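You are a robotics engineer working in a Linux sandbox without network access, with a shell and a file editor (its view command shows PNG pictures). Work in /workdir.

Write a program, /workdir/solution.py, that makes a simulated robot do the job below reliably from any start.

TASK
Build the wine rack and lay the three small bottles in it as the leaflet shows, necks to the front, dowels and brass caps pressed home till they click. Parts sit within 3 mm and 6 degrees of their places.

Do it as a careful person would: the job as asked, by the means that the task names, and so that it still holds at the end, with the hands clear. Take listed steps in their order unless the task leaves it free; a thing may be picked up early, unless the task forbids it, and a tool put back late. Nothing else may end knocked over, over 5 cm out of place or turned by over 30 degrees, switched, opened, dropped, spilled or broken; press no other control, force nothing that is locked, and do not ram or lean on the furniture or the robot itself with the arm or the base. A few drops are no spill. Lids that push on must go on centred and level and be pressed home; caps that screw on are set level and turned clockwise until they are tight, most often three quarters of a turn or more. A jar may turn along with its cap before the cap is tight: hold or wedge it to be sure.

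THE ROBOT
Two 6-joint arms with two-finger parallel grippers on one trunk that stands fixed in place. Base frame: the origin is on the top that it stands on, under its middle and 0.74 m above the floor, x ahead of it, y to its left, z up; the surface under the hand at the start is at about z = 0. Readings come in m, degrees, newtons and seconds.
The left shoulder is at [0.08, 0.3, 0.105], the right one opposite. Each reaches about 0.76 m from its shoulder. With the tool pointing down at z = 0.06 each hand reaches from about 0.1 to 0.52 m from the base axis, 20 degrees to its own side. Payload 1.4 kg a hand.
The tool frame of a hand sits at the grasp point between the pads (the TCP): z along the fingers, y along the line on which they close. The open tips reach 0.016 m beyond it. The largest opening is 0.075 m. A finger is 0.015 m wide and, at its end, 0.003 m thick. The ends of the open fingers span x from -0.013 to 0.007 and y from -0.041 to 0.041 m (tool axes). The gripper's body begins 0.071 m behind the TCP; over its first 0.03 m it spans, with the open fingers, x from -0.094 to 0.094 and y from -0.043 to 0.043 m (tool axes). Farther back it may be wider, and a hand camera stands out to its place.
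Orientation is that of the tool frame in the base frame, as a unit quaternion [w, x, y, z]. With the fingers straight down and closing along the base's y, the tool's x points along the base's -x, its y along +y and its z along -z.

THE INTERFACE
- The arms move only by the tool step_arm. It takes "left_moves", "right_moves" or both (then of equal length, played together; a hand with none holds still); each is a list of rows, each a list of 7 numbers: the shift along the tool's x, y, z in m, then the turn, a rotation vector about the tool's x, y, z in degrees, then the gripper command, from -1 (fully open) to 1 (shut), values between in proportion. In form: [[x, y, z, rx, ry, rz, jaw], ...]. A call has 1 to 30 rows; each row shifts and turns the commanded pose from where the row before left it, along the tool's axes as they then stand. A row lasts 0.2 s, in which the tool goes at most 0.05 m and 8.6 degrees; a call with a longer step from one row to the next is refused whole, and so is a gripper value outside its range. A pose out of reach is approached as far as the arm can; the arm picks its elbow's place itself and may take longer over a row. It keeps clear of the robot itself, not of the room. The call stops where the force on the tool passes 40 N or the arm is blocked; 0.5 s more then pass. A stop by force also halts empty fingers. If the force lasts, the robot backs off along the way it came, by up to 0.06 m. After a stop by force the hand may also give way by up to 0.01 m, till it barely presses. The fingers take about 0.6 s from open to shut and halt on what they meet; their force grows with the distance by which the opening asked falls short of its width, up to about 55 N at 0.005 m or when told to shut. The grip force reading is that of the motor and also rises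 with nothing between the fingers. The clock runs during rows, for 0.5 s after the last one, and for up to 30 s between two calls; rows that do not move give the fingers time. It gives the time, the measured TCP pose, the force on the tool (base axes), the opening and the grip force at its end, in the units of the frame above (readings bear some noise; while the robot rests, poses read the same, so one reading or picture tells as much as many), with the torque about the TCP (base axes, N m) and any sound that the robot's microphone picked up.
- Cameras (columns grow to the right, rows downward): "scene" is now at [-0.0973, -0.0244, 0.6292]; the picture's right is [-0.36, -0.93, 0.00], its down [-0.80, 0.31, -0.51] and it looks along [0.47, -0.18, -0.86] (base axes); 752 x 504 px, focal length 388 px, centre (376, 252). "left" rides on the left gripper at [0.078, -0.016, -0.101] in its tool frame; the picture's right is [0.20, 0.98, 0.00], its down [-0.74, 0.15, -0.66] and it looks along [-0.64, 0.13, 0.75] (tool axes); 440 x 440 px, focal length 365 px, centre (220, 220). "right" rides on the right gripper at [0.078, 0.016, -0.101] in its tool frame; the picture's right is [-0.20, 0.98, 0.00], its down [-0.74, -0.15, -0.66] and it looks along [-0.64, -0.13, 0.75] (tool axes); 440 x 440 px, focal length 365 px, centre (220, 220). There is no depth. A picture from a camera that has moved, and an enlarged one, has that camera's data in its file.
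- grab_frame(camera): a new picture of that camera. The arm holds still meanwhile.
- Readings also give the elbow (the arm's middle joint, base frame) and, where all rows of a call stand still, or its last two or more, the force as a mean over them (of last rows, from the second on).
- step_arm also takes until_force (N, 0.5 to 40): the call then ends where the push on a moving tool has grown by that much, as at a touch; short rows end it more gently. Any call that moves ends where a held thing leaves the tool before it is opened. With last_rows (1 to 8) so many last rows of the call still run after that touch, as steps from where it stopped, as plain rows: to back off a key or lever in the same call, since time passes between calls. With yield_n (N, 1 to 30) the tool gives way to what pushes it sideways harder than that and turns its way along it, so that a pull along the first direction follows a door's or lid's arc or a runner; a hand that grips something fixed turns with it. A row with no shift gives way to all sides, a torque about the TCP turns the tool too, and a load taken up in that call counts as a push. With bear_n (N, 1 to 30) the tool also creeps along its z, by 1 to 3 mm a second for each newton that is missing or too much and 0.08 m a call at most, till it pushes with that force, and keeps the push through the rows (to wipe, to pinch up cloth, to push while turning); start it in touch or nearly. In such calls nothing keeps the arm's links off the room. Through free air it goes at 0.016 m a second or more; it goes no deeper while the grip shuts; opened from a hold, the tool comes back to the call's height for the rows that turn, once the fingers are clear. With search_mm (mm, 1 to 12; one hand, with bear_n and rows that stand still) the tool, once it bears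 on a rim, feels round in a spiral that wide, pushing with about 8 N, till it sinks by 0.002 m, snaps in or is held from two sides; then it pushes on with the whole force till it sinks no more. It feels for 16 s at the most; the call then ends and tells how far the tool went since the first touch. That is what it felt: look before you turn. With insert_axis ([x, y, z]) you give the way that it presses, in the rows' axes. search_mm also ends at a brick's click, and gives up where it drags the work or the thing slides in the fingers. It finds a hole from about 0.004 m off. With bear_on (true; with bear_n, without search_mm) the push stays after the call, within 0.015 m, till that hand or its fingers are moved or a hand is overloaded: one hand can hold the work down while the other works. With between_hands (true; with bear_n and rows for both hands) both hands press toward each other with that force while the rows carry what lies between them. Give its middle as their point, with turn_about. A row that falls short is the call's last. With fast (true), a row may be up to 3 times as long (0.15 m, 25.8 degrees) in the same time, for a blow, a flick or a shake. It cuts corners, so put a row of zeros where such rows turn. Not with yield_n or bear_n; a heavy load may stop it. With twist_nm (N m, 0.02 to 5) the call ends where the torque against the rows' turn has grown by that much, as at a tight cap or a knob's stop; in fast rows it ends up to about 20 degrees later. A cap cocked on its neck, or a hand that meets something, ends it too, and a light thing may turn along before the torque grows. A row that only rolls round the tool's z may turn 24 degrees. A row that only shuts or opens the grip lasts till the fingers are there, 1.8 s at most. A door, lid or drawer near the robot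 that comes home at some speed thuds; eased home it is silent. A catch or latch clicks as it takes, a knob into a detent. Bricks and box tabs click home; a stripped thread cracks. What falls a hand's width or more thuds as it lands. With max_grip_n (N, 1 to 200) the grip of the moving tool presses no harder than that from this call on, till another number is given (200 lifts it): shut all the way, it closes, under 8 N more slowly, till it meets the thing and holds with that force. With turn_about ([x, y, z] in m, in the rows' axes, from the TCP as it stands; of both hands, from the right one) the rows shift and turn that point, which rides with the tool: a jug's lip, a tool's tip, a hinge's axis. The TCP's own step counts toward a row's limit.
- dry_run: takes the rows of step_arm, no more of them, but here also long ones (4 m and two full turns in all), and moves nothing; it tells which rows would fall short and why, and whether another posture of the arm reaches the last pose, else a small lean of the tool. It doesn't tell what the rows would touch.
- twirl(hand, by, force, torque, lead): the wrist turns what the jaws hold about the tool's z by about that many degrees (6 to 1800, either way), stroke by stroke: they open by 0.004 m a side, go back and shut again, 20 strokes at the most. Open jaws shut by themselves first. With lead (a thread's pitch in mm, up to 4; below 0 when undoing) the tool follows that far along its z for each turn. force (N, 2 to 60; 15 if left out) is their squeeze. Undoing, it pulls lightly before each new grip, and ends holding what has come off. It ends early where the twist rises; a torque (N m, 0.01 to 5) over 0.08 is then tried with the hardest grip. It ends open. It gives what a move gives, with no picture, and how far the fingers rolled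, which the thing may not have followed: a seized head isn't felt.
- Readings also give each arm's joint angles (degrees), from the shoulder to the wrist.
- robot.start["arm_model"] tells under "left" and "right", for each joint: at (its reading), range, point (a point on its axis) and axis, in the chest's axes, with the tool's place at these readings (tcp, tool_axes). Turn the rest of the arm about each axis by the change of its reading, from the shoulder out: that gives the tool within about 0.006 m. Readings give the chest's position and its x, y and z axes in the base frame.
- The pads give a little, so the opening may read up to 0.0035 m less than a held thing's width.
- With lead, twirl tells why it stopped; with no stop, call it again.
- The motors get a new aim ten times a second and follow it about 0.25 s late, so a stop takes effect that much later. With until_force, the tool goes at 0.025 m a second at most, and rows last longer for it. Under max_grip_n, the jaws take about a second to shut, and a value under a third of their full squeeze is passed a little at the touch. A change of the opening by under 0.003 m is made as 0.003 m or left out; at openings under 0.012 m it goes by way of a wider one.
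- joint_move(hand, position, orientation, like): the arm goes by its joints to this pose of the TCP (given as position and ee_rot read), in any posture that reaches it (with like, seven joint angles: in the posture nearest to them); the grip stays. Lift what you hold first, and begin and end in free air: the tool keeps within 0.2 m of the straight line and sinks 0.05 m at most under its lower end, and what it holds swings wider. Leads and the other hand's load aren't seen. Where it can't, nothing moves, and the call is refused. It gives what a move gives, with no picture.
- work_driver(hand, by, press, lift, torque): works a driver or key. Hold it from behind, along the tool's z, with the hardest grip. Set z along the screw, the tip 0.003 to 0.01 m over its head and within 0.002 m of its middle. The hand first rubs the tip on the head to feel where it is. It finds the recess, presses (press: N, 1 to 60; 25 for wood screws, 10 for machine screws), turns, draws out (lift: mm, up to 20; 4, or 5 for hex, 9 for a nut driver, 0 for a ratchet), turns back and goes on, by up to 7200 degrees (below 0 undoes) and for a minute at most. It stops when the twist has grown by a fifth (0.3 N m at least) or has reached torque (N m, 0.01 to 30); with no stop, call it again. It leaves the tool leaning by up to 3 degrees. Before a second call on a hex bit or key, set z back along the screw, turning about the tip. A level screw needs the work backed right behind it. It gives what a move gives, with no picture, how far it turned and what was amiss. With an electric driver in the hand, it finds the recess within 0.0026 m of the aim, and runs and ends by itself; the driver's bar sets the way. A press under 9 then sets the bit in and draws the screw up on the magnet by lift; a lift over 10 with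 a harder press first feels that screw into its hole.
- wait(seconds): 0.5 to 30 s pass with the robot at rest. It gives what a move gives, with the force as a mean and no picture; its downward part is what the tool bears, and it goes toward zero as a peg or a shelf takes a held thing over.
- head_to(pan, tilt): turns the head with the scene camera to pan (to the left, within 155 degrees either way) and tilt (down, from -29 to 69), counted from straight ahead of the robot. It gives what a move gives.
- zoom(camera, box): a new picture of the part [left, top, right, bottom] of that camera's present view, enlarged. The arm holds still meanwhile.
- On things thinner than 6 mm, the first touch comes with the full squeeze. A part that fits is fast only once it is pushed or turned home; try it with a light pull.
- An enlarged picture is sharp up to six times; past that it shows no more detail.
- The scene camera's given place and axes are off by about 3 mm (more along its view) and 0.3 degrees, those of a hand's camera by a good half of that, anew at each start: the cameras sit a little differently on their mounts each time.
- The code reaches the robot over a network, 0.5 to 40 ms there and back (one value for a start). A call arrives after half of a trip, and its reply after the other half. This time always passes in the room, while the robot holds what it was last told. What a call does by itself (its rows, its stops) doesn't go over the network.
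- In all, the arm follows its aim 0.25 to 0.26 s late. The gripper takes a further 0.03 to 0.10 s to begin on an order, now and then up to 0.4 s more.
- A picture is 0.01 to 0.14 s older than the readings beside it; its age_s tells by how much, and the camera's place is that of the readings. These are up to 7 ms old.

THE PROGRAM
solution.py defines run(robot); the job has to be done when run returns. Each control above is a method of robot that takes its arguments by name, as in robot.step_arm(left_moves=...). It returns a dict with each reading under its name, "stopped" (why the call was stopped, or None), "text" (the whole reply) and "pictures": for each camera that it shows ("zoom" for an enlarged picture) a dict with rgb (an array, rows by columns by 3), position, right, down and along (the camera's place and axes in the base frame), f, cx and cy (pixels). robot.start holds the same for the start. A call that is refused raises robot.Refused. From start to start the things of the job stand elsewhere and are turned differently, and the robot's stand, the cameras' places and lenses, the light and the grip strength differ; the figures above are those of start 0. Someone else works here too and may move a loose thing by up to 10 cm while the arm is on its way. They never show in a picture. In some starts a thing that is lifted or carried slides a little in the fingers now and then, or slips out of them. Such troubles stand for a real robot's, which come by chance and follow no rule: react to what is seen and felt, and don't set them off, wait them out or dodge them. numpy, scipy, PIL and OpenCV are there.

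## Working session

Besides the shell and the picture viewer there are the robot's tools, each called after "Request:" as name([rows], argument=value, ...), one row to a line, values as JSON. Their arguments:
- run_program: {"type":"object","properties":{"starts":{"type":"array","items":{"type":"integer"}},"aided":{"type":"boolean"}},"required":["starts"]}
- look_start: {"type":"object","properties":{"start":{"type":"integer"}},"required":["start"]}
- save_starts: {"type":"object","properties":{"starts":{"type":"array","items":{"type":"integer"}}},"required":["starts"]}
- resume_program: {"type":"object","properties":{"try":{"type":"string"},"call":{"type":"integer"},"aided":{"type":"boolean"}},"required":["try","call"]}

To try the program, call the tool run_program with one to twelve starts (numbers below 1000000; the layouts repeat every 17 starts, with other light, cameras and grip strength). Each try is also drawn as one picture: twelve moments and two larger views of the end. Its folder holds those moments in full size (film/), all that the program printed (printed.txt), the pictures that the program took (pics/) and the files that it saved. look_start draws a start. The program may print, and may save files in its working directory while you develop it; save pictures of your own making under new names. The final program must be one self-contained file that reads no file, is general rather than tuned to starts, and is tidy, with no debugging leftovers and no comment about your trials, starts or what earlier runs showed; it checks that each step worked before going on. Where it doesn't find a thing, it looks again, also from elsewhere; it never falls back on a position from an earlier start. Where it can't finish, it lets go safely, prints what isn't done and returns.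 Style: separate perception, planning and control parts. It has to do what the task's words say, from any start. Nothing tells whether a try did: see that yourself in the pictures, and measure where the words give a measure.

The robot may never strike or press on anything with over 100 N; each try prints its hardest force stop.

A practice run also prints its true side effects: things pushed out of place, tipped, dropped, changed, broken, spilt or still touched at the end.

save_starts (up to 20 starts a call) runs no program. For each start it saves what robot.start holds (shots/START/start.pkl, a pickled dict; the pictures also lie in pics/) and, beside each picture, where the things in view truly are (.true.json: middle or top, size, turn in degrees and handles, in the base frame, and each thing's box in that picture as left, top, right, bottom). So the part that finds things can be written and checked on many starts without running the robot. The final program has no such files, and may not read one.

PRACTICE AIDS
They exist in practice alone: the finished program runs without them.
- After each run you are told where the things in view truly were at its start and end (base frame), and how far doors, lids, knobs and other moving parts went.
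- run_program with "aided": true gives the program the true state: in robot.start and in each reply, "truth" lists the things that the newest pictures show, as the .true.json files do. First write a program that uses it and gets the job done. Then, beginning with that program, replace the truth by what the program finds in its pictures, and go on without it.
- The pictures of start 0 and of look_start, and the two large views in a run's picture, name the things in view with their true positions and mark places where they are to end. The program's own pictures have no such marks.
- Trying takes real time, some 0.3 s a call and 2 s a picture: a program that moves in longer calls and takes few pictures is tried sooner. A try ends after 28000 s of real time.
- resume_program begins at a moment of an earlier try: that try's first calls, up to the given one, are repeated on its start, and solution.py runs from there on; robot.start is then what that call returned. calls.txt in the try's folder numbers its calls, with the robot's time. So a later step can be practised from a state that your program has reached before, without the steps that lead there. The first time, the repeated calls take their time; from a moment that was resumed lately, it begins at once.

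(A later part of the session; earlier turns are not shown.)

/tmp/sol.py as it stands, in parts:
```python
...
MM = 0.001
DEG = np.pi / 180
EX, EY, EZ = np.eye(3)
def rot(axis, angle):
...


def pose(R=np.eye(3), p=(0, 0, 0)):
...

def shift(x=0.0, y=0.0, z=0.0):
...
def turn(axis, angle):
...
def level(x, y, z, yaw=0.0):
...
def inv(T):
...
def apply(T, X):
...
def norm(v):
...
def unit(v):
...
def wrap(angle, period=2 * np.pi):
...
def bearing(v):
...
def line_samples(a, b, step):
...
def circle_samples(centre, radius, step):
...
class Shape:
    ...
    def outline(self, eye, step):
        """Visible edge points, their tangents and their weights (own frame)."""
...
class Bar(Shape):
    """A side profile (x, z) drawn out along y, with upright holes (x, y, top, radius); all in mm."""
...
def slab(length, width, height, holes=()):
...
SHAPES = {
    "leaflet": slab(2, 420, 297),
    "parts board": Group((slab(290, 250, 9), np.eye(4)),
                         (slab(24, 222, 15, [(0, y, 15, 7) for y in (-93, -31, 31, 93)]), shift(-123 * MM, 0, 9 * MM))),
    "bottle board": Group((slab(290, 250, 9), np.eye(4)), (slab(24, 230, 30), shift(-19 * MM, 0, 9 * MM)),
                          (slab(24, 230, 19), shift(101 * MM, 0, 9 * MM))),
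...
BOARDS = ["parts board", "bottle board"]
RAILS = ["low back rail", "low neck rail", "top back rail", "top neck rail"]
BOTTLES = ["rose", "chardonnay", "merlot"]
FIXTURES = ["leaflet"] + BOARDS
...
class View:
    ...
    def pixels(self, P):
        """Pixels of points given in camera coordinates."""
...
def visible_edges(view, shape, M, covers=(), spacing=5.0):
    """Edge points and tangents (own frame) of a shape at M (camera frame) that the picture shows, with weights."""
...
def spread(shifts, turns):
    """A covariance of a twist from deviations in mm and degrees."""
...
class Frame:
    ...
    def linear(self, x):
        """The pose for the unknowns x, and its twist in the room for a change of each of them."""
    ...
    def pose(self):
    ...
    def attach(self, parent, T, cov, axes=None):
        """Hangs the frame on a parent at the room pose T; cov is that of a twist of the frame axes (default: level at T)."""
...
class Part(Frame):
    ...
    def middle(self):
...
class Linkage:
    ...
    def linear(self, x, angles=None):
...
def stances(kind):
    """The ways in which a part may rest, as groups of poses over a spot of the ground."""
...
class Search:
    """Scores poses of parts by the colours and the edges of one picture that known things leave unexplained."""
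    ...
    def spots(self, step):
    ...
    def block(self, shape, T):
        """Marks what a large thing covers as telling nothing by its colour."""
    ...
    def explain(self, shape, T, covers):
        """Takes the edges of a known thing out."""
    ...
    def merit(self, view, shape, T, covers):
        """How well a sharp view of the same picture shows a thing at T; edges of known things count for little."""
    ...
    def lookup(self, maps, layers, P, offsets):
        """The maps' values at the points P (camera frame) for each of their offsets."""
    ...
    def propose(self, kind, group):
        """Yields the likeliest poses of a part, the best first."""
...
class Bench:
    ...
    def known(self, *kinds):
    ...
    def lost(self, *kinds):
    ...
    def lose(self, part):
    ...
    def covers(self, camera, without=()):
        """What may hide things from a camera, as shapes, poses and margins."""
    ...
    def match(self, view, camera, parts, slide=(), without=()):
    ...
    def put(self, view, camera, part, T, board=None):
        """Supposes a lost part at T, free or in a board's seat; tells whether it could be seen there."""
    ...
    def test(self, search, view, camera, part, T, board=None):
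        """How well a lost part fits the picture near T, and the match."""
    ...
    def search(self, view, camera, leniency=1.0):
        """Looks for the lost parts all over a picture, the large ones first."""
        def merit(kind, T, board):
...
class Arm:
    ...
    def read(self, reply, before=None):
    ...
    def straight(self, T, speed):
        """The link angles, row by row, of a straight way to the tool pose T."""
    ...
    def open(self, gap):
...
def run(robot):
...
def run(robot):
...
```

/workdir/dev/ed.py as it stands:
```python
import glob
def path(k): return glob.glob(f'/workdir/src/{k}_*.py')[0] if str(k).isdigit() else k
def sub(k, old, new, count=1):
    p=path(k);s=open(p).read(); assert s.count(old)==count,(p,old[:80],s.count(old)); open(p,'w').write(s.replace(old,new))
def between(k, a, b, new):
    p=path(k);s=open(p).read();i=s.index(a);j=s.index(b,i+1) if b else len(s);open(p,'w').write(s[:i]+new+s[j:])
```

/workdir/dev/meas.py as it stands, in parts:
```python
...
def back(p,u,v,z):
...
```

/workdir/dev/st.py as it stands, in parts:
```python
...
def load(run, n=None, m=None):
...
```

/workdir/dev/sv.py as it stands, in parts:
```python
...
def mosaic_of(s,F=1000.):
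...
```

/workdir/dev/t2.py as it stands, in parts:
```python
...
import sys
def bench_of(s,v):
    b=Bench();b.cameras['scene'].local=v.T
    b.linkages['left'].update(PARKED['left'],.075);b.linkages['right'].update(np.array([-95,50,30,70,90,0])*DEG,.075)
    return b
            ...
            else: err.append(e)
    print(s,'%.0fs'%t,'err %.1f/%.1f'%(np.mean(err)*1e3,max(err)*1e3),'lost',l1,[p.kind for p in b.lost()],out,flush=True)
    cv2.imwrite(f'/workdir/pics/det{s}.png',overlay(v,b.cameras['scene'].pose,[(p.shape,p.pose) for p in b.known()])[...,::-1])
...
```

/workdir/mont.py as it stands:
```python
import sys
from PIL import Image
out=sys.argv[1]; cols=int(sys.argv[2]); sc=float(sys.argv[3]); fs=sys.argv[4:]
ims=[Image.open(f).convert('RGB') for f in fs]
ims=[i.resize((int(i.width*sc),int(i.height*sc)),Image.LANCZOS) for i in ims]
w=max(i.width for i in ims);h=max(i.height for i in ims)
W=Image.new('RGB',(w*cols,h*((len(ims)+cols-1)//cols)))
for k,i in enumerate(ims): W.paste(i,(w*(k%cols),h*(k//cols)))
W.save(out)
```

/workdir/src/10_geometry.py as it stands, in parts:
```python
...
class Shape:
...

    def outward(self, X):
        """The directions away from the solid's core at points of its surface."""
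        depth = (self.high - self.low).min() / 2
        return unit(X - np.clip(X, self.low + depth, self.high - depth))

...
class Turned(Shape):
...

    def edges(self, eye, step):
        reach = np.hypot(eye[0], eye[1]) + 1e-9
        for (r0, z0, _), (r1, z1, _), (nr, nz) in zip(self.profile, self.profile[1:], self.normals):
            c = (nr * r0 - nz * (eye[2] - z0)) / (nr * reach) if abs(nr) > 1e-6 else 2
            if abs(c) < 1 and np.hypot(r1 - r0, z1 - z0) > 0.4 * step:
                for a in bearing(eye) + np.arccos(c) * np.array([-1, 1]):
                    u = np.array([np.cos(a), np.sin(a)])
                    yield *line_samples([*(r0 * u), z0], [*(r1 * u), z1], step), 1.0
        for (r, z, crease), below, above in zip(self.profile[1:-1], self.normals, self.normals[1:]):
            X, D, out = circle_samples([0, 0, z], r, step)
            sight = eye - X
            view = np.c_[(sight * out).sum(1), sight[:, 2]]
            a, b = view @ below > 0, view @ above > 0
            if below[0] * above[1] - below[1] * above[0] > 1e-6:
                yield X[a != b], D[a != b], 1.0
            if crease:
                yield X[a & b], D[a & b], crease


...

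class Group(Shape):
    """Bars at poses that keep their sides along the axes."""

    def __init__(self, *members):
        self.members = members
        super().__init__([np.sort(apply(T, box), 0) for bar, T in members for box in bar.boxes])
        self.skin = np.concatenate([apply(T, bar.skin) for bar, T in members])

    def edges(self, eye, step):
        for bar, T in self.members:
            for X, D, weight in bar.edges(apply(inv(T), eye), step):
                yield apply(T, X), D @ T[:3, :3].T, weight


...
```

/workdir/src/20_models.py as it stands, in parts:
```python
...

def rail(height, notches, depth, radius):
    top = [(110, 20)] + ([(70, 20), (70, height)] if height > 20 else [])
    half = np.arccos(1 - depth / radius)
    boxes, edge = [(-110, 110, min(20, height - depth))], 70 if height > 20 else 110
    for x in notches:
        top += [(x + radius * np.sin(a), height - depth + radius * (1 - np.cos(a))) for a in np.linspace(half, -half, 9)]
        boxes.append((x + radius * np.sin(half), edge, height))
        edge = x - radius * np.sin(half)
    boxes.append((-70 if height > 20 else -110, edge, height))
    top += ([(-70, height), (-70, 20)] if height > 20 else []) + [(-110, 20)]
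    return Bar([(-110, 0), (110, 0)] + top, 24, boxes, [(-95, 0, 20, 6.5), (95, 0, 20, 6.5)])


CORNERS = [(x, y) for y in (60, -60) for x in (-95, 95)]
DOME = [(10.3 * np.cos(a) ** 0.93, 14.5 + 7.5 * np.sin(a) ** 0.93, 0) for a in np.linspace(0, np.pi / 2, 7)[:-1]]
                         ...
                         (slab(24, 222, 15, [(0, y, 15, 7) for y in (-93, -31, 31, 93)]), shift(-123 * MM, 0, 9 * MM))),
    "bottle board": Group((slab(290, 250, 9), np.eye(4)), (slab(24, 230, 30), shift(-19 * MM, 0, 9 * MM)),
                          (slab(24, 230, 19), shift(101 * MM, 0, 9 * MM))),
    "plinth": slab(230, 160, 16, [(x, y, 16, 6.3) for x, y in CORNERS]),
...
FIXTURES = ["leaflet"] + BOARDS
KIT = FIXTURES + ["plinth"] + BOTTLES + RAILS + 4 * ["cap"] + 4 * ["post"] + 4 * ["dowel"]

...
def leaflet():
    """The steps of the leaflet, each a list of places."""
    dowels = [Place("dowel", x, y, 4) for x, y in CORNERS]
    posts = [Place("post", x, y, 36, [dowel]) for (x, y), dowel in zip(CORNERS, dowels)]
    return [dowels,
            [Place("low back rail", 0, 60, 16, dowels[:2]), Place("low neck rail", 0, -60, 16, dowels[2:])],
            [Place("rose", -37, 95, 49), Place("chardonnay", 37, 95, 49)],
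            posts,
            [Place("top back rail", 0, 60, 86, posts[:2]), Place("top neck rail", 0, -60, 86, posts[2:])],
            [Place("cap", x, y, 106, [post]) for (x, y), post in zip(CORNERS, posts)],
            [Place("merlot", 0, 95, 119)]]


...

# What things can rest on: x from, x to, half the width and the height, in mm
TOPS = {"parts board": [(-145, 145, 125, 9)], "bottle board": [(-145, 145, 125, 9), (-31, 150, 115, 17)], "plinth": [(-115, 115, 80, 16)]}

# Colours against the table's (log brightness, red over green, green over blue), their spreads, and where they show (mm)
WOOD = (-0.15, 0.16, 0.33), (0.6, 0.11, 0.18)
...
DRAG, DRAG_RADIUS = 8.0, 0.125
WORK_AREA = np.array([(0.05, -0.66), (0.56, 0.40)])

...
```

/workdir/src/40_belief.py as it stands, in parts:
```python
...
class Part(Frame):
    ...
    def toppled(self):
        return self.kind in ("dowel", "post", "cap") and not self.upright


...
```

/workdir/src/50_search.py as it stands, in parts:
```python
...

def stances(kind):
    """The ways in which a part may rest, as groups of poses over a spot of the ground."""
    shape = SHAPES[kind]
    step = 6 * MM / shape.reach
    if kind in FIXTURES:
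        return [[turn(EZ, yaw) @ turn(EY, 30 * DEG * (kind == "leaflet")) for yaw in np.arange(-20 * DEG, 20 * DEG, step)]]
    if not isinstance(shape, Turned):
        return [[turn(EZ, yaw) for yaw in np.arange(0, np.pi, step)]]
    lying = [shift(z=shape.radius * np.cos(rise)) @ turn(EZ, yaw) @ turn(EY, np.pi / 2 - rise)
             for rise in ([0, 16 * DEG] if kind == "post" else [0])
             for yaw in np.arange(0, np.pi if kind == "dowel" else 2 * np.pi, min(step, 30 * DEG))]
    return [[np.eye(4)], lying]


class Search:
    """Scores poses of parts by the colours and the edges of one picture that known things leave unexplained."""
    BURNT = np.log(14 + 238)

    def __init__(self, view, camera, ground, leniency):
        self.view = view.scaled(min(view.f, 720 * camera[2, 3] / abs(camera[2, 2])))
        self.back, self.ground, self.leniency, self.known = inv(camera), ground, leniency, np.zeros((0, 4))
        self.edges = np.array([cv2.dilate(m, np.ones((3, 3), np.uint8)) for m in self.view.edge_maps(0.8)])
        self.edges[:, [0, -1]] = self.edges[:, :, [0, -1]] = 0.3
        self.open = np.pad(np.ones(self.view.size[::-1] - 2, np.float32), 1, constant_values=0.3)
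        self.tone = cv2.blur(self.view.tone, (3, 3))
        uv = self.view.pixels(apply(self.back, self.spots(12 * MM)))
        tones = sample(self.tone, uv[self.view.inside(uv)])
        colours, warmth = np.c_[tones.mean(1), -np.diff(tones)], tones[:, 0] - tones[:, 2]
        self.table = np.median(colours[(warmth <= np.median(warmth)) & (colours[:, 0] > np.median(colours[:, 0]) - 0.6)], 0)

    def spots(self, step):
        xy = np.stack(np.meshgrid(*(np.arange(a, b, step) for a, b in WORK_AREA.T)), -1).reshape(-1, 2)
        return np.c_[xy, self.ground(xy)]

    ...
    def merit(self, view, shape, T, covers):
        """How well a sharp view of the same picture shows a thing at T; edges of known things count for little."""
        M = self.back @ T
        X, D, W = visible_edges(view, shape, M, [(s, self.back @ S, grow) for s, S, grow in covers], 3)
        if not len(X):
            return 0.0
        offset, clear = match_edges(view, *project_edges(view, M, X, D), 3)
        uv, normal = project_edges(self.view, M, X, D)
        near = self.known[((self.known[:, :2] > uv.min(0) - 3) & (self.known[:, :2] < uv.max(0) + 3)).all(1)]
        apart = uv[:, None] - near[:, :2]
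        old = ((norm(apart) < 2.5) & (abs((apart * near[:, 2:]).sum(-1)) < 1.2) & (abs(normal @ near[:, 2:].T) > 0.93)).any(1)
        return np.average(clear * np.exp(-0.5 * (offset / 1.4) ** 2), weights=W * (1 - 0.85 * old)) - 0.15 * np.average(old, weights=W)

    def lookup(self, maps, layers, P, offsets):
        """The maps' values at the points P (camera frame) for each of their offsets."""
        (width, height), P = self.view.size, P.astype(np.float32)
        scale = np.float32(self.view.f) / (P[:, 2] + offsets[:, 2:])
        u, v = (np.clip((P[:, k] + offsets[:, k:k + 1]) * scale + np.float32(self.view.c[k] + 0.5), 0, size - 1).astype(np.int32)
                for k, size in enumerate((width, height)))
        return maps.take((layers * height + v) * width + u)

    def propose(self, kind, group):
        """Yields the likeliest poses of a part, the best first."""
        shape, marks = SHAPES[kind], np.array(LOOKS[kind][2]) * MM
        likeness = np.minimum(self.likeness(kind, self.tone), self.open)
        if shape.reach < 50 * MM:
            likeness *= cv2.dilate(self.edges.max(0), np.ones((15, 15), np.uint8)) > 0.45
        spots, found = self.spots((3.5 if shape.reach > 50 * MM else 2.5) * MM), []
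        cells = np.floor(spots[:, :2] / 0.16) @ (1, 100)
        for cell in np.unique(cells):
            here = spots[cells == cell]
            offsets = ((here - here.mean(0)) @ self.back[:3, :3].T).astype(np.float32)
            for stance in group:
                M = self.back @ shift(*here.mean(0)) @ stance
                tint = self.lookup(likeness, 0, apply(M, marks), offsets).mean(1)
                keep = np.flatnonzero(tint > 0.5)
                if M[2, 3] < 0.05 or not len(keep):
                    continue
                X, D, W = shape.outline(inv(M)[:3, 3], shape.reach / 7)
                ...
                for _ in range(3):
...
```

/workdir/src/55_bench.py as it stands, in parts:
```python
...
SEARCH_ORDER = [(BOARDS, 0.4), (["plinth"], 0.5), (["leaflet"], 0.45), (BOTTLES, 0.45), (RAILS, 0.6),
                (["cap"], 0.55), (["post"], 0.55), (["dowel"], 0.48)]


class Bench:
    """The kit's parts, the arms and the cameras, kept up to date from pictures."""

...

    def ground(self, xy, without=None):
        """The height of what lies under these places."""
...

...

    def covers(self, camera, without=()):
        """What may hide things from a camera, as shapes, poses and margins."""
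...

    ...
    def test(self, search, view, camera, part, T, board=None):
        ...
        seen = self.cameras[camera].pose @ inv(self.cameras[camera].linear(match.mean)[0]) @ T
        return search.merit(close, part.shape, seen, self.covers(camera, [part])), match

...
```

```bash
cd /workdir/dev; cat > e.py <<'EOF'
from ed import *
# geometry
sub(10,'''    def outward(self, X):''','''    def top(self, T, X):
        """The heights of the solid's flat-faced pieces at the pose T over these places; zero beside them."""
        X, height = apply(inv(T), X * (1, 1, 0)), np.zeros(len(X))
        for normals, limits in self.hulls:
            rate = normals @ T[2, :3] + 1e-12
            t = (limits - X @ normals.T) / rate
            low, high = t[:, rate < 0].max(1), t[:, rate > 0].min(1)
            height = np.maximum(height, high * (low < high))
        return height

    @cached_property
    def core(self):
        """The skin, drawn in toward the long axis."""
        size = self.high - self.low
        return self.middle + (self.skin - self.middle) * np.where(size == size.max(), 1, 0.4)

    def outward(self, X):''')
between(20,'def rail(height','CORNERS =','''def notched(end, height, notches, depth, radius):
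    """The outline (from +x to -x) and the boxes of a bar's top with round notches."""
    half, top, boxes, edge = np.arccos(1 - depth / radius), [(end, height)], [], end
    for x in notches:
        top += [(x + radius * np.sin(a), height - depth + radius * (1 - np.cos(a))) for a in np.linspace(half, -half, 9)]
        boxes.append((x + radius * np.sin(half), edge, height))
        edge = x - radius * np.sin(half)
    return top + [(-end, height)], boxes + [(-end, edge, height)]


def rail(height, notches, depth, radius):
    top, boxes = notched(70 if height > 20 else 110, height, notches, depth, radius)
    if height > 20:
        top = [(110, 20), (70, 20), *top, (-70, 20), (-110, 20)]
    holes = [(-95, 0, 20, 6.5), (95, 0, 20, 6.5)]
    return Bar([(-110, 0), (110, 0)] + top, 24, [(-110, 110, min(20, height - depth))] + boxes, holes)


def cradle(x, height, depth, radius):
    top, boxes = notched(115, height, (80, 0, -80), depth, radius)
    bar = Bar([(-115, 0), (115, 0)] + top, 24, [(-115, 115, height - depth)] + boxes)
    return bar, level(x * MM, 0, 9 * MM, np.pi / 2)


''')
sub(20,'''(slab(24, 230, 30), shift(-19 * MM, 0, 9 * MM)),
                          (slab(24, 230, 19), shift(101 * MM, 0, 9 * MM))),''','''cradle(-19, 30, 8, 13), cradle(101, 19, 11, 27)),''')
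sub(20,'95, 49)','95, 50)',2); sub(20,'95, 119)','95, 120)')
between(20,'# What things can rest on','# Colours against','')
sub(20,'''KIT = FIXTURES''','''SUPPORTS = BOARDS + ["plinth"] + RAILS
KIT = FIXTURES''')
sub(20,'WORK_AREA = np.array([(0.05, -0.66), (0.56, 0.40)])','WORK_AREA = np.array([(-0.04, -0.66), (0.56, 0.46)])')
sub(40,'''        return self.kind in ("dowel", "post", "cap") and not self.upright''','''        return self.kind not in BOTTLES and self.pose[2, 2] < 0.995''')
# search
between(50,'def stances','class Search','''def stances(kind):
    """The ways in which a part may rest, as groups of poses over a spot of the ground."""
    shape = SHAPES[kind]
    step = 6 * MM / shape.reach
    if kind in FIXTURES:
        return [[turn(EZ, yaw) @ turn(EY, 30 * DEG * (kind == "leaflet")) for yaw in np.arange(-20 * DEG, 20 * DEG, step)]]
    if not isinstance(shape, Turned):
        rolls = [(0, np.pi)] + [(np.pi / 2, 2 * np.pi), (np.pi, np.pi)] * (kind in RAILS)
        return [[turn(EZ, yaw) @ grounded(shape, turn(EX, roll)) for yaw in np.arange(0, span, step)] for roll, span in rolls]
    lying = [shift(z=shape.radius * np.cos(rise)) @ turn(EZ, yaw) @ turn(EY, np.pi / 2 - rise)
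             for rise in ([0, 16 * DEG] if kind == "post" else [0])
             for yaw in np.arange(0, np.pi if kind == "dowel" else 2 * np.pi, min(step, 30 * DEG))]
    return [[np.eye(4)], lying]


def grounded(shape, T):
    """T, shifted so that the shape lies on the ground with its middle over the origin."""
    return shift(*-apply(T, shape.middle)[:2], -apply(T, shape.skin)[:, 2].min()) @ T


def roll_of(T):
    return np.arctan2(T[2, 1], T[2, 2])


def rolled(shape, T, angle):
    """The pose of a bar after it has rolled over its lowest edge, the one ahead if it lies flat."""
    skin = apply(T @ turn(EX, 0.01 * angle), shape.skin)
    edge = shape.skin[np.argmin(skin[:, 2] - np.outer(shape.skin[:, 0], T[2, 0]).ravel())]
    return T @ shift(*edge) @ turn(EX, angle) @ shift(*-edge)


''')
sub(50,'''        scale = np.float32(self.view.f) / (P[:, 2] + offsets[:, 2:])''','''        scale = np.float32(self.view.f) / np.maximum(P[:, 2] + offsets[:, 2:], 1e-3)''')
sub(50,'''        return np.c_[xy, self.ground(xy)]''','''        spots = np.c_[xy, np.zeros(len(xy))]
        return spots + np.outer(self.ground(spots), EZ)''')
between(55,'    def ground(self','    def covers(','''    def ground(self, X, without=None):
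        """The height of what lies under these places."""
        height = np.zeros(len(X))
        for part in self.known(*SUPPORTS):
            near = norm(X[:, :2] - part.middle[:2]) < part.shape.reach
            if part is not without and part.state != "held" and near.any():
                height[near] = np.maximum(height[near], part.shape.top(part.pose, X[near]))
        return height

    def set_down(self, part, T, eye=None, shifts=3.0, yaw=3.0):
        """Lets a part come to rest near T: it sinks or rises on the rays from the eye, or else straight."""
        def raised(point, height):
            return point + height * (EZ if eye is None else (eye - point) / (eye[2] - point[2]))

        shape, bar = part.shape, part.kind in RAILS
        if bar:
            T = rolled(shape, T, -wrap(roll_of(T), np.pi / 2))
        for _ in range(2):
            ground = self.ground(apply(T, shape.core), part) * (part.kind not in ["plinth", *FIXTURES])
            sunk = ground - apply(T, shape.skin)[:, 2]
            if bar:
                ends = apply(T, [(-110 * MM, 0, 0), (110 * MM, 0, 0)])
                a, b = map(raised, ends, bridge(shape.skin[:, 0] / (110 * MM), sunk))
                T = pose(rot(np.cross(T[:3, 0], unit(b - a)), 1.0) @ T[:3, :3], (a + b) / 2)
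            else:
                T = pose(T[:3, :3], raised(T[:3, 3], np.percentile(sunk, 99)))
        upright = T[2, 2] > 0.995
        sure = np.ptp(ground) < 0.3 * MM and (upright or bar) or part.kind == "cap" and upright
        lying = isinstance(shape, Turned) and T[2, 2] < 0.85
        flat = lying and np.ptp(ground) < 0.3 * MM and abs(T[2, 2]) < 0.05
        tilt, rise = (0.05, 0.15) if sure else (1.5, 0.7) if flat or part.kind in BOTTLES else (8, 3) if lying else (2.5, 2.5)
        cov = spread([shifts, shifts, rise], [tilt * (3 if bar else 1), tilt, 2.5 * yaw if lying else yaw])
        part.attach(None, T, cov, level(*apply(T, shape.middle), bearing(T[:, 0])))

''')
sub(55,'''class Bench:''','''def bridge(along, heights):
    """The heights at -1 and 1 of the line that lies on these points like a stick with its middle at 0."""
    a, b = along < -0.05, along > 0.05
    slopes = (heights[b] - heights[a, None]) / (along[b] - along[a, None])
    middles = heights[b] - slopes * along[b]
    best = middles.argmax()
    return middles.flat[best] + slopes.flat[best] * np.array([-1, 1])


class Bench:''')
EOF
python e.py; cd ..; grep -n "TOPS\|toppled\|\.ground" src/*; cd dev; python t2.py 17 & python t2.py 33; wait
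```

```text
src/40_belief.py:101:    def toppled(self):
src/50_search.py:42:        self.back, self.ground, self.leniency, self.known = inv(camera), ground, leniency, np.zeros((0, 4))
src/50_search.py:55:        return spots + np.outer(self.ground(spots), EZ)
src/55_bench.py:98:            ground = self.ground(apply(T, shape.core), part) * (part.kind not in ["plinth", *FIXTURES])
src/55_bench.py:243:        search, explained = Search(view, self.cameras[camera].pose, self.ground, leniency), []
src/90_job.py:61:        if part.toppled and part not in self.inspected:
src/90_job.py:163:        if part.toppled and (push := Planner(self.bench, part).nudge()):
33 39s err 1.1/3.0 lost [] [] []
17 40s err 0.7/1.6 lost [] [] []
```

```bash
cd /workdir/dev; cat > e.py <<'EOF'
from ed import *
between(50,'def rolled(','class Search','''def rolled(shape, T, angle):
    """The pose of a bar after it has rolled over its lowest edge, the one ahead if it lies flat."""
    heights = apply(T @ turn(EX, 0.01 * angle), shape.skin * (0, 1, 1))[:, 2]
    edge = shape.skin[heights.argmin()]
    return T @ shift(*edge) @ turn(EX, angle) @ shift(*-edge)


''')
EOF
python e.py; cat > pf.py <<'EOF'
from t2 import *
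import cProfile,pstats
v,tr=mosaic_of(17);b=bench_of(17,v)
cProfile.run("b.search(v,'scene')",'/tmp/pf')
pstats.Stats('/tmp/pf').sort_stats('cumtime').print_stats(28)
EOF
python pf.py | cut -c1-150 | tail -36
```

```text
         31243300 function calls (31240641 primitive calls) in 52.820 seconds

   Ordered by: cumulative time
   List reduced from 319 to 28 due to restriction <28>

   ncalls  tottime  percall  cumtime  percall filename:lineno(function)
        1    0.000    0.000   52.820   52.820 {built-in method builtins.exec}
        1    0.000    0.000   52.819   52.819 <string>:1(<module>)
        1    0.014    0.014   52.819   52.819 /workdir/src/55_bench.py:236(search)
       14    0.007    0.001   40.392    2.885 /workdir/src/55_bench.py:224(trials)
      153    0.001    0.000   40.323    0.264 /workdir/src/55_bench.py:232(<genexpr>)
      166    1.939    0.012   39.027    0.235 /workdir/src/50_search.py:111(propose)
    13560    1.018    0.000   20.526    0.002 /workdir/src/10_geometry.py:163(outline)
      155    0.006    0.000   11.973    0.077 /workdir/src/55_bench.py:238(merit)
      155    0.007    0.000   11.966    0.077 /workdir/src/55_bench.py:209(test)
   356025    0.998    0.000   11.778    0.000 /workdir/src/10_geometry.py:214(edges)
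    73982    3.233    0.000   10.762    0.000 /workdir/src/50_search.py:103(lookup)
   371551    3.554    0.000   10.343    0.000 /workdir/src/10_geometry.py:94(line_samples)
      265    0.012    0.000    9.035    0.034 /workdir/src/55_bench.py:125(match)
      265    0.600    0.002    8.112    0.031 /workdir/src/40_belief.py:175(align)
  1245456    6.682    0.000    6.682    0.000 {method 'reduce' of 'numpy.ufunc' objects}
   221946    2.795    0.000    4.846    0.000 /workdir/src/50_search.py:107(<genexpr>)
   134068    0.080    0.000    4.791    0.000 {method 'mean' of 'numpy.ndarray' objects}
    89394    1.055    0.000    4.590    0.000 /workdir/src/10_geometry.py:185(edges)
     1655    0.336    0.000    3.997    0.002 /workdir/src/30_pictures.py:134(match_edges)
      403    0.011    0.000    3.782    0.009 /workdir/src/55_bench.py:201(put)
   844840    1.622    0.000    3.658    0.000 /workdir/src/10_geometry.py:57(norm)
     1859    0.026    0.000    3.604    0.002 {built-in method builtins.sum}
     4965    0.126    0.000    3.533    0.001 /workdir/src/30_pictures.py:140(<genexpr>)
     3310    0.285    0.000    3.407    0.001 /workdir/src/30_pictures.py:84(contrast)
   412352    1.171    0.000    2.814    0.000 /workdir/src/10_geometry.py:61(unit)
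   943518    0.381    0.000    2.785    0.000 {method 'sum' of 'numpy.ndarray' objects}
```

```bash
cd /workdir/dev; cat > e.py <<'EOF'
from ed import *
between(10,'''    def edges(self, eye, step):
        P, Q = self.profile, np.roll''','class Group','''    @cache
    def creases(self, step):
        """Points and tangents along all edges, the two faces that meet at each, and the faces' normals and limits."""
        P, side = np.insert(self.profile, 1, 0, 1), self.half * EY
        Q, count = np.roll(P, -1, 0), len(P)
        normals = np.r_[unit(np.cross(EY, Q - P)), [-EY, EY]]
        lines = [(P[i] + s * side, Q[i] + s * side, (i, count + (s > 0))) for i in range(count) for s in (-1, 1)]
        lines += [(P[i] - side, P[i] + side, (i, (i - 1) % count)) for i in range(count) if normals[i] @ normals[(i - 1) % count] < 0.8]
        X, D = zip(*(line_samples(a, b, step) for a, b, _ in lines))
        faces = np.repeat([pair for *_, pair in lines], [len(x) for x in X], 0)
        return np.concatenate(X), np.concatenate(D), faces, normals, (normals * np.r_[P, [-side, side]]).sum(1)

    def edges(self, eye, step):
        X, D, faces, normals, limits = self.creases(2 ** (round(4 * np.log2(step)) / 4))
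        front = normals @ eye > limits
        shown, foot = front[faces].sum(1), (faces == 0).any(1) & ~front[0]
        for chosen, weight in (((shown > 0) & foot, 0.3), (shown == 2, 0.6), ((shown == 1) & ~foot, 1.0)):
            yield X[chosen], D[chosen], weight
        for x, y, top, radius in self.holes:
            if not 0 < eye[2] < top:
                yield *circle_samples([x, y, top if eye[2] > 0 else 0], radius, step * 0.6)[:2], 1.0


''')
sub(50,'''        u, v = (np.clip((P[:, k] + offsets[:, k:k + 1]) * scale + np.float32(self.view.c[k] + 0.5), 0, size - 1).astype(np.int32)
                for k, size in enumerate((width, height)))''','''        u, v = (((P[:, k] + offsets[:, k:k + 1]) * scale + np.float32(self.view.c[k] + 0.5)).clip(0, size - 1).astype(np.int32)
                for k, size in enumerate((width, height)))''')
sub(50,'''            offsets = ((here - here.mean(0)) @ self.back[:3, :3].T).astype(np.float32)
            for stance in group:
                M = self.back @ shift(*here.mean(0)) @ stance''','''            offsets, centre = ((here - here.mean(0)) @ self.back[:3, :3].T).astype(np.float32), self.back @ shift(*here.mean(0))
            near = self.lookup(widened, 0, centre[None, :3, 3], offsets)[:, 0] > 0.5
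            here, offsets = here[near], offsets[near]
            for stance in group if near.any() else ():
                M = centre @ stance''')
sub(50,'''        cells = np.floor(spots[:, :2] / 0.16) @ (1, 100)
''','''        cells = np.floor(spots[:, :2] / 0.16) @ (1, 100)
        reach = min(norm(apply(stance, marks)).min() for stance in group) * self.view.f / abs(inv(self.back)[2, 3])
        widened = cv2.dilate(likeness, np.ones((int(3 * reach) + 9,) * 2, np.uint8))
''')
EOF
python e.py; python - <<'EOF'
from lib import *
s=SHAPES['low neck rail']; X,D,f,n,l=s.creases(0.005); print(n[:3], n[-2:], l[:3]); 
import importlib.util,glob
old={}
for fn in sorted(glob.glob('/workdir/src_bak6/[12]*.py')): exec(open(fn).read(),old)
for k in ('low neck rail','plinth','top back rail'):
  for eye in ([.3,.2,.4],[-.1,-.3,-.2]):
    a=SHAPES[k].outline(np.array(eye),2**-8);b=old['SHAPES'][k].outline(np.array(eye),2**-8)
    print(k,len(a[0]),len(b[0]),a[2].sum(),b[2].sum())
EOF
```

```text
[[ 0.  0. -1.]
 [ 1.  0.  0.]
 [ 0. -0.  1.]] [[-0. -1. -0.]
 [ 0.  1.  0.]] [0.   0.11 0.02]
low neck rail 282 282 201.4 201.4
low neck rail 240 240 216.0 216.0
plinth 380 380 268.4 268.4
plinth 335 335 311.4 311.4
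top back rail 255 255 178.39999999999998 178.39999999999998
top back rail 228 228 205.6 205.6
```

```bash
cd /workdir/dev; python t2.py 17; cat > e.py <<'EOF'
from ed import *
sub(50,'''            near = self.lookup(widened, 0, centre[None, :3, 3], offsets)[:, 0] > 0.5
            here, offsets = here[near], offsets[near]
            for stance in group if near.any() else ():
''','''            for stance in group:
''')
sub(50,'''        reach = min(norm(apply(stance, marks)).min() for stance in group) * self.view.f / abs(inv(self.back)[2, 3])
        widened = cv2.dilate(likeness, np.ones((int(3 * reach) + 9,) * 2, np.uint8))
''','')
EOF
python e.py;python t2.py 17
```

```text
17 23s err 1.1/3.2 lost [] [] []
17 25s err 1.1/3.2 lost [] [] []
```

```bash
cd /workdir/dev; (python t2.py 18 19 20 21 22 23 24 25 > /tmp/t2a.txt 2>&1) & (python t2.py 26 27 28 29 30 31 32 33 > /tmp/t2b.txt 2>&1); wait; cat /tmp/t2a.txt /tmp/t2b.txt | cut -c1-200; python - <<'EOF'
from lib import *
import pickle,__main__
for s in range(17,34):
    b=pickle.load(open(f'bench{s}.pkl','rb'))
    print(s,[(p.kind,np.round(p.middle*1e3).astype(int).tolist(),round(p.pose[2,2],3)) for p in b.known() if p.toppled and p.kind!='leaflet'])
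EOF
```

```text
18 28s err 1.2/2.9 lost [] [] []
19 26s err 0.9/3.0 lost [] [] []
20 24s err 1.4/3.7 lost [] [] []
21 25s err 1.9/4.5 lost [] [] []
22 26s err 1.2/3.1 lost [] [] []
23 26s err 1.1/3.0 lost [] [] []
24 28s err 1.7/3.6 lost [] [] []
25 23s err 0.7/1.9 lost [] [] []
26 27s err 1.9/4.3 lost [] [] []
27 27s err 1.1/2.8 lost [] [] ['dowel [0.192, 0.021, 0.015] off 78']
28 24s err 0.7/1.5 lost [] [] []
29 26s err 1.9/5.7 lost ['cap'] ['cap'] ['cap [0.137, -0.446, 0.02] off 70']
30 25s err 0.8/1.8 lost [] [] []
31 25s err 0.9/2.6 lost [] [] []
32 26s err 0.7/1.7 lost [] [] []
33 23s err 1.5/3.9 lost [] [] []
17 []
18 [('dowel', [191, 8, 15], np.float64(-0.002))]
19 [('post', [267, -45, 23], np.float64(0.315)), ('dowel', [193, -34, 6], np.float64(-0.002))]
20 []
21 [('post', [245, -91, 24], np.float64(0.308))]
22 [('top neck rail', [447, 254, 24], np.float64(0.987)), ('dowel', [133, 230, 6], np.float64(-0.0))]
23 []
24 [('post', [263, -38, 24], np.float64(0.384)), ('dowel', [161, 100, 6], np.float64(0.0))]
25 [('dowel', [234, 41, 15], np.float64(-0.004))]
26 []
27 [('dowel', [429, 40, 15], np.float64(-0.001))]
28 [('post', [241, -55, 17], np.float64(0.141))]
29 [('dowel', [94, 144, 6], np.float64(0.002))]
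30 [('dowel', [229, 236, 16], np.float64(0.176))]
31 [('post', [198, -52, 19], np.float64(0.182)), ('dowel', [183, 138, 6], np.float64(0.008))]
32 [('dowel', [239, -25, 6], np.float64(0.01))]
33 [('dowel', [222, 11, 16], np.float64(0.018))]
```

```bash
cd /workdir/dev; python - <<'EOF'
from t2 import *
for s,pts in ((22,[(0.447,0.254,0.02),(0.133,0.230,0.006)]),(27,[(0.429,0.04,0.015),(0.192,0.021,0.015)])):
    b=pickle.load(open(f'bench{s}.pkl','rb')); v,tr=mosaic_of(s); im=cv2.imread(f'/workdir/pics/det{s}.png')
    for k,p in enumerate(pts):
        u=v.pixels(apply(inv(b.cameras['scene'].pose),np.array(p))).astype(int); r=130 if (s,k)==(22,0) else 70
        a=np.clip(u-r,0,None)
        cv2.imwrite(f'/workdir/pics/c{s}{k}.png',cv2.resize(im[a[1]:a[1]+2*r,a[0]:a[0]+2*r],(480,480),interpolation=cv2.INTER_CUBIC))
    print([(q['kind'],q['centre'],q.get('size'),q.get('yaw')) for q in tr if q['kind'] in ('top neck rail','dowel')])
EOF
cd ..; python mont.py pics/m.png 2 1 pics/c220.png pics/c221.png pics/c270.png pics/c271.png
```

```text
[('top neck rail', [0.446, 0.259, 0.022], [0.22, 0.024, 0.032], 77.0), ('dowel', [0.13, 0.234, 0.006], [0.012, 0.012, 0.048], 179.0), ('dowel', [0.162, 0.206, 0.035], [0.012, 0.012, 0.048], -90.0), ('dowel', [0.162, 0.144, 0.035], [0.012, 0.012, 0.048], -90.0)]
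[('top neck rail', [0.457, 0.125, 0.025], [0.22, 0.024, 0.032], -90.0), ('dowel', [0.212, 0.218, 0.035], [0.012, 0.012, 0.048], -90.0), ('dowel', [0.212, 0.156, 0.035], [0.012, 0.012, 0.048], -90.0), ('dowel', [0.212, 0.094, 0.035], [0.012, 0.012, 0.048], -90.0), ('dowel', [0.192, 0.021, 0.015], [0.012, 0.012, 0.048], -178.0)]
```

View /workdir/pics/m.png

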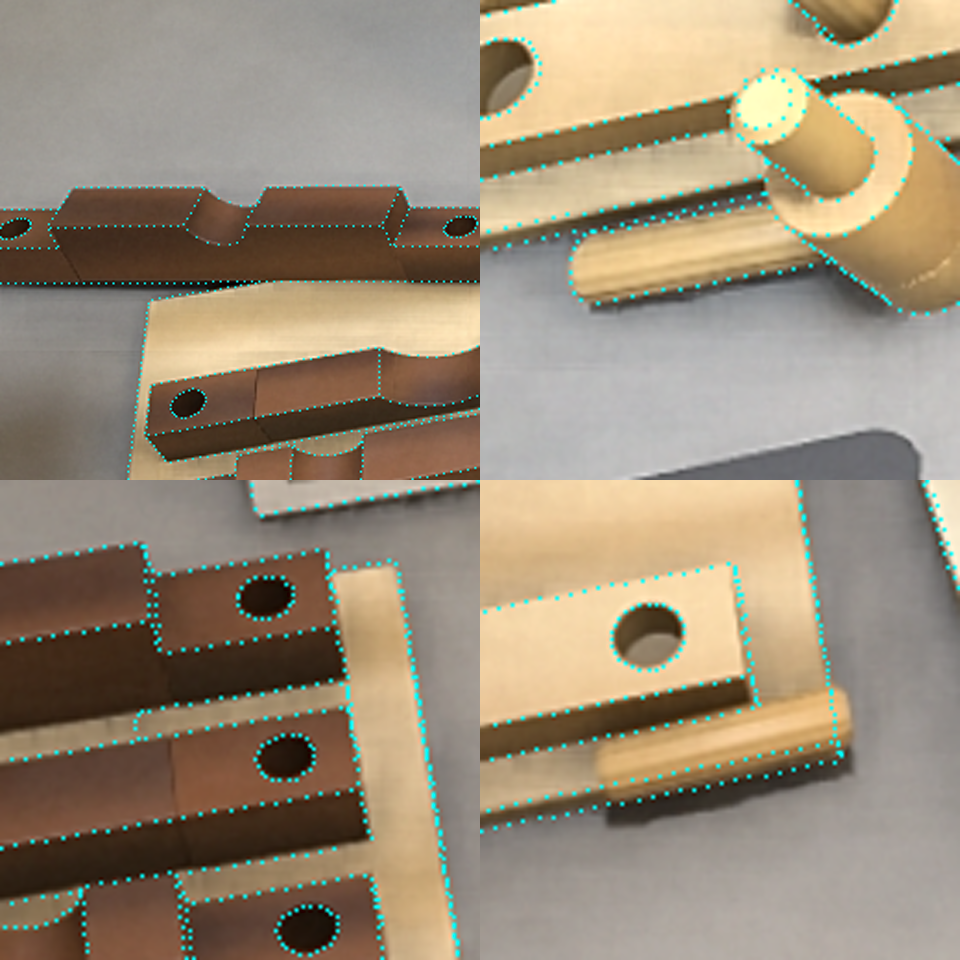

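```bash
cd /workdir/dev; cat > d1.py <<'EOF'
from t2 import *
s=int(sys.argv[1]);b=pickle.load(open(f'bench{s}.pkl','rb')); v,tr=mosaic_of(s)
for p in b.parts:p.shape=SHAPES[p.kind]
for p in b.known('dowel'):
    if p.toppled: b.lose(p)
S=Search(v,b.cameras['scene'].pose,b.ground,1.0)
for p in b.known(): S.explain(p.shape,p.pose,b.covers('scene',[p]))
for p in b.known('leaflet',*BOTTLES): S.block(p.shape,p.pose)
part=b.lost('dowel')[0]
for T in islice(S.propose('dowel',stances('dowel')[1]),12):
    ok=b.put(v,'scene',part,T);m0=part.middle
    f,m=b.test(S,v,'scene',part,T)
    print(np.round(apply(T,part.shape.middle)*1e3),ok,np.round(m0*1e3),np.round(part.middle*1e3),'%.2f'%f, m and (np.round(apply(part.linear(m.mean)[0],part.shape.middle)*1e3),round(m.support[part],2)))
EOF
python d1.py 27;python d1.py 33
```

```text
[187.  21.   6.] True [184.  21.  11.] [185.  22.   7.] 0.68 (array([185.,  22.,   7.]), np.float64(0.66))
[ 379. -393.   15.] True [ 379. -393.   15.] [ 383. -392.   15.] 0.54 (array([ 384., -392.,   15.]), np.float64(0.44))
[  54. -484.    6.] False [  54. -484.    6.] [  54. -484.    6.] 0.00 None
[ 434. -483.   23.] False [ 434. -483.   23.] [ 434. -483.   23.] 0.00 None
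[  65. -636.    6.] False [  65. -636.    6.] [  65. -636.    6.] 0.00 None
[  62. -616.    6.] False [  62. -616.    6.] [  62. -616.    6.] 0.00 None
[194.  28.  15.] True [187.  27.  30.] [187.  27.  30.] 0.20 (array([190.,  29.,  31.]), np.float64(0.24))
[430.  81.  15.] True [430.  81.  15.] [430.  82.  15.] 0.70 (array([430.,  82.,  15.]), np.float64(0.54))
[ 305. -399.   37.] True [ 300. -394.   45.] [ 300. -394.   45.] 0.14 (array([ 303., -396.,   48.]), np.float64(0.3))
[412.  79.  35.] True [413.  79.  35.] [412.  78.  36.] 0.40 (array([412.,  78.,  36.]), np.float64(0.36))
[332.  44.  15.] True [333.  44.  15.] [335.  43.  15.] 0.68 (array([335.,  40.,  15.]), np.float64(0.55))
[ 276. -335.   15.] True [ 276. -335.   15.] [ 271. -334.   15.] 0.33 (array([ 271., -334.,   15.]), np.float64(0.33))
[222.  15.  15.] True [222.  15.  15.] [222.  11.  15.] 0.74 (array([222.,  11.,  15.]), np.float64(0.82))
[224.  15.  15.] True [218.  14.  26.] [223.  11.  15.] 0.73 (array([222.,  11.,  15.]), np.float64(0.82))
[  57. -474.    6.] False [  57. -474.    6.] [  57. -474.    6.] 0.00 None
[  65. -636.    6.] False [  65. -636.    6.] [  65. -636.    6.] 0.00 None
[228.  11.   6.] True [224.  11.  15.] [222.  11.  15.] 0.73 (array([222.,  11.,  15.]), np.float64(0.82))
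[  64. -616.    6.] False [  64. -616.    6.] [  64. -616.    6.] 0.00 None
[ 398. -389.   15.] True [ 398. -389.   15.] [ 394. -389.   15.] 0.54 (array([ 393., -389.,   15.]), np.float64(0.52))
[ 444. -485.   15.] True [ 430. -472.   32.] [ 428. -466.   34.] 0.19 (array([ 429., -465.,   33.]), np.float64(0.48))
[ 224. -464.   15.] False [ 224. -464.   15.] [ 224. -464.   15.] 0.00 None
[ 221. -446.   15.] False [ 221. -446.   15.] [ 221. -446.   15.] 0.00 None
[  64. -604.    6.] False [  64. -604.    6.] [  64. -604.    6.] 0.00 None
[ 296. -327.   15.] True [ 296. -328.   15.] [ 296. -328.   15.] 0.25 (array([ 296., -326.,   14.]), np.float64(0.29))
```

```bash
cd /workdir/dev; cat > e.py <<'EOF'
from ed import *
sub(50,'''        return np.average(clear * np.exp(-0.5 * (offset / 1.4) ** 2), weights=W * (1 - 0.85 * old)) - 0.15 * np.average(old, weights=W)''',
'''        telling = W * (1 - 0.85 * old) / visible_edges(view, shape, M, (), 3)[2].sum()
        met = telling @ (clear * np.exp(-0.5 * (offset / 1.4) ** 2))
        return (met + 0.04) / (telling.sum() + 0.12) - 0.15 * np.average(old, weights=W)''')
sub(55,'''(["cap"], 0.55), (["post"], 0.55), (["dowel"], 0.48)]''','''(["cap"], 0.52), (["post"], 0.52), (["dowel"], 0.46)]''')
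EOF
python e.py; for s in 27 33 22 29 25 32; do echo $s; python d1.py $s | grep True | sort -t']' -k4 | awk '{print}' | cut -c1-130 | python -c "
import sys,re
L=[(float(re.search(r'\] (\d\.\d\d) ',l).group(1)),l) for l in sys.stdin if re.search(r'\] (\d\.\d\d) ',l)]
for f,l in sorted(L)[::-1][:4]: print(l.rstrip())"; done
```

```text
27
[187.  21.   6.] True [184.  21.  11.] [185.  22.   7.] 0.64 (array([185.,  22.,   7.]), np.float64(0.66))
[430.  81.  15.] True [430.  81.  15.] [430.  82.  15.] 0.63 (array([430.,  82.,  15.]), np.float64(0.54))
[332.  44.  15.] True [333.  44.  15.] [335.  43.  15.] 0.61 (array([335.,  40.,  15.]), np.float64(0.55))
[ 379. -393.   15.] True [ 379. -393.   15.] [ 383. -392.   15.] 0.50 (array([ 384., -392.,   15.]), np.float64(0.44))
33
[228.  11.   6.] True [224.  11.  15.] [222.  11.  15.] 0.67 (array([222.,  11.,  15.]), np.float64(0.82))
[224.  15.  15.] True [218.  14.  26.] [223.  11.  15.] 0.67 (array([222.,  11.,  15.]), np.float64(0.82))
[222.  15.  15.] True [222.  15.  15.] [222.  11.  15.] 0.67 (array([222.,  11.,  15.]), np.float64(0.82))
[ 398. -389.   15.] True [ 398. -389.   15.] [ 394. -389.   15.] 0.50 (array([ 393., -389.,   15.]), np.float64(0.52))
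22
[130. 229.   6.] True [130. 229.   6.] [132. 230.   6.] 0.81 (array([133., 230.,   6.]), np.float64(0.96))
[ 344. -433.   15.] True [ 344. -433.   15.] [ 345. -432.   15.] 0.51 (array([ 346., -432.,   15.]), np.float64(0.48))
[ 339. -433.   15.] True [ 339. -433.   15.] [ 341. -432.   15.] 0.50 (array([ 341., -432.,   15.]), np.float64(0.44))
[ 342. -348.   15.] True [ 342. -348.   15.] [ 340. -350.   15.] 0.47 (array([ 339., -351.,   15.]), np.float64(0.5))
29
[ 93. 143.   6.] True [ 93. 143.   6.] [ 93. 144.   6.] 0.88 (array([ 94., 144.,   6.]), np.float64(0.94))
[ 226. -338.   15.] True [ 226. -338.   15.] [ 226. -338.   15.] 0.31 (array([ 227., -338.,   16.]), np.float64(0.33))
[ 382. -485.   23.] True [ 374. -477.   34.] [ 369. -472.   35.] 0.28 (array([ 369., -471.,   34.]), np.float64(0.6))
[ 179. -538.   15.] True [ 179. -538.   15.] [ 177. -540.   15.] 0.12 (array([ 175., -540.,   15.]), np.float64(0.43))
25
[235.  41.  15.] True [235.  41.  15.] [234.  41.  15.] 0.77 (array([234.,  41.,  15.]), np.float64(0.8))
[223.  40.  30.] True [224.  40.  28.] [232.  41.  16.] 0.76 (array([233.,  41.,  16.]), np.float64(0.77))
[ 384. -380.   15.] True [ 384. -380.   15.] [ 383. -381.   15.] 0.56 (array([ 383., -381.,   15.]), np.float64(0.54))
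[233.  25.  15.] True [233.  25.  15.] [232.  24.  15.] 0.43 (array([231.,  25.,  14.]), np.float64(0.47))
32
[238. -24.   6.] True [238. -24.   6.] [238. -25.   6.] 0.88 (array([239., -25.,   6.]), np.float64(0.93))
[ 399. -478.   15.] True [ 399. -478.   15.] [ 397. -474.   15.] 0.53 (array([ 396., -474.,   15.]), np.float64(0.49))
[ 379. -475.   15.] True [ 379. -475.   15.] [ 375. -473.   15.] 0.50 (array([ 373., -473.,   15.]), np.float64(0.48))
[ 397. -393.   15.] True [ 397. -393.   15.] [ 393. -393.   15.] 0.49 (array([ 392., -393.,   15.]), np.float64(0.52))
```

```bash
cd /workdir/dev; cat > e.py <<'EOF'
from ed import *
sub(55,'''        return search.merit(close, part.shape, seen, self.covers(camera, [part])), match''','''        return (search.merit(close, part.shape, seen, self.covers(camera, [part])) + match.support[part]) / 2, match''')
sub('t2.py','''def bench_of(s,v):''','''FITS={}
_test=Bench.test
def test(self,search,view,camera,part,T,board=None):
    r=_test(self,search,view,camera,part,T,board);FITS[part]=r[0];return r
Bench.test=test
def bench_of(s,v):''')
sub('t2.py',''',out,flush=True)''',''',out,' '.join('%s %.2f'%(k[:5],min([FITS[p] for p in b.known(*ks)]+[9])) for k,ks in (('rail',RAILS),('cap',['cap']),('post',['post']),('dowel',['dowel']),('bott',BOTTLES))),flush=True)''')
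EOF
python e.py; (python t2.py 17 18 19 20 21 22 23 24 25 022_start119 022_start120 022_start121 022_start123 022_start127 > /tmp/t2a.txt 2>&1) & (python t2.py 26 27 28 29 30 31 32 33 022_start129 022_start130 022_start131 022_start132 022_start134 022_start135 > /tmp/t2b.txt 2>&1); wait; cat /tmp/t2a.txt /tmp/t2b.txt | cut -c1-200
```

```text
17 26s err 1.1/3.2 lost [] [] [] rail 0.89 cap 0.89 post 0.75 dowel 0.71 bott 0.82
18 26s err 1.1/2.9 lost [] [] ['dowel [0.194, 0.011, 0.015] off 87'] rail 0.89 cap 0.90 post 0.78 dowel 0.55 bott 0.82
19 24s err 0.9/3.0 lost [] [] [] rail 0.88 cap 0.89 post 0.81 dowel 0.73 bott 0.83
20 28s err 1.4/3.7 lost [] [] [] rail 0.86 cap 0.88 post 0.78 dowel 0.71 bott 0.81
21 26s err 1.9/4.5 lost [] [] [] rail 0.88 cap 0.84 post 0.78 dowel 0.71 bott 0.80
22 27s err 1.2/3.1 lost [] [] [] rail 0.85 cap 0.86 post 0.76 dowel 0.73 bott 0.79
23 26s err 1.1/3.0 lost [] [] [] rail 0.85 cap 0.84 post 0.78 dowel 0.74 bott 0.81
24 29s err 1.7/3.6 lost [] [] [] rail 0.89 cap 0.90 post 0.79 dowel 0.74 bott 0.83
25 25s err 0.7/1.9 lost [] [] [] rail 0.87 cap 0.87 post 0.78 dowel 0.75 bott 0.83
022_start119 25s err 1.0/2.7 lost [] [] [] rail 0.89 cap 0.87 post 0.81 dowel 0.72 bott 0.82
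022_start120 26s err 1.3/3.5 lost [] [] [] rail 0.89 cap 0.84 post 0.74 dowel 0.60 bott 0.82
022_start121 26s err 1.5/4.3 lost [] [] [] rail 0.85 cap 0.79 post 0.77 dowel 0.70 bott 0.78
022_start123 28s err 1.1/2.8 lost [] [] [] rail 0.90 cap 0.88 post 0.80 dowel 0.66 bott 0.81
022_start127 24s err 0.9/2.1 lost [] [] [] rail 0.88 cap 0.92 post 0.78 dowel 0.68 bott 0.83
26 26s err 1.9/4.3 lost [] [] [] rail 0.86 cap 0.90 post 0.77 dowel 0.71 bott 0.81
27 26s err 1.1/2.8 lost [] [] ['dowel [0.192, 0.021, 0.015] off 78'] rail 0.86 cap 0.79 post 0.78 dowel 0.65 bott 0.77
28 25s err 0.7/1.5 lost [] [] [] rail 0.88 cap 0.89 post 0.75 dowel 0.71 bott 0.85
29 30s err 1.9/5.7 lost ['cap'] ['cap'] ['cap [0.137, -0.446, 0.02] off 70'] rail 0.87 cap 0.85 post 0.76 dowel 0.74 bott 0.80
30 26s err 0.8/1.8 lost [] [] [] rail 0.88 cap 0.83 post 0.74 dowel 0.72 bott 0.81
31 28s err 0.9/2.6 lost [] [] [] rail 0.86 cap 0.81 post 0.77 dowel 0.69 bott 0.80
32 26s err 0.7/1.7 lost [] [] [] rail 0.85 cap 0.84 post 0.77 dowel 0.72 bott 0.82
33 26s err 1.5/3.8 lost [] [] [] rail 0.87 cap 0.83 post 0.80 dowel 0.73 bott 0.81
022_start129 26s err 1.4/3.9 lost [] [] [] rail 0.91 cap 0.91 post 0.78 dowel 0.58 bott 0.82
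022_start130 25s err 0.8/1.8 lost [] [] [] rail 0.86 cap 0.83 post 0.73 dowel 0.70 bott 0.80
022_start131 31s err 1.9/5.7 lost ['cap'] [] ['cap [0.137, -0.446, 0.02] off 69'] rail 0.88 cap 0.65 post 0.77 dowel 0.69 bott 0.80
022_start132 27s err 1.0/5.9 lost [] [] [] rail 0.92 cap 0.91 post 0.77 dowel 0.64 bott 0.81
022_start134 27s err 0.7/1.8 lost [] [] [] rail 0.85 cap 0.84 post 0.76 dowel 0.73 bott 0.81
022_start135 24s err 1.0/2.3 lost [] [] [] rail 0.85 cap 0.79 post 0.78 dowel 0.70 bott 0.80
```

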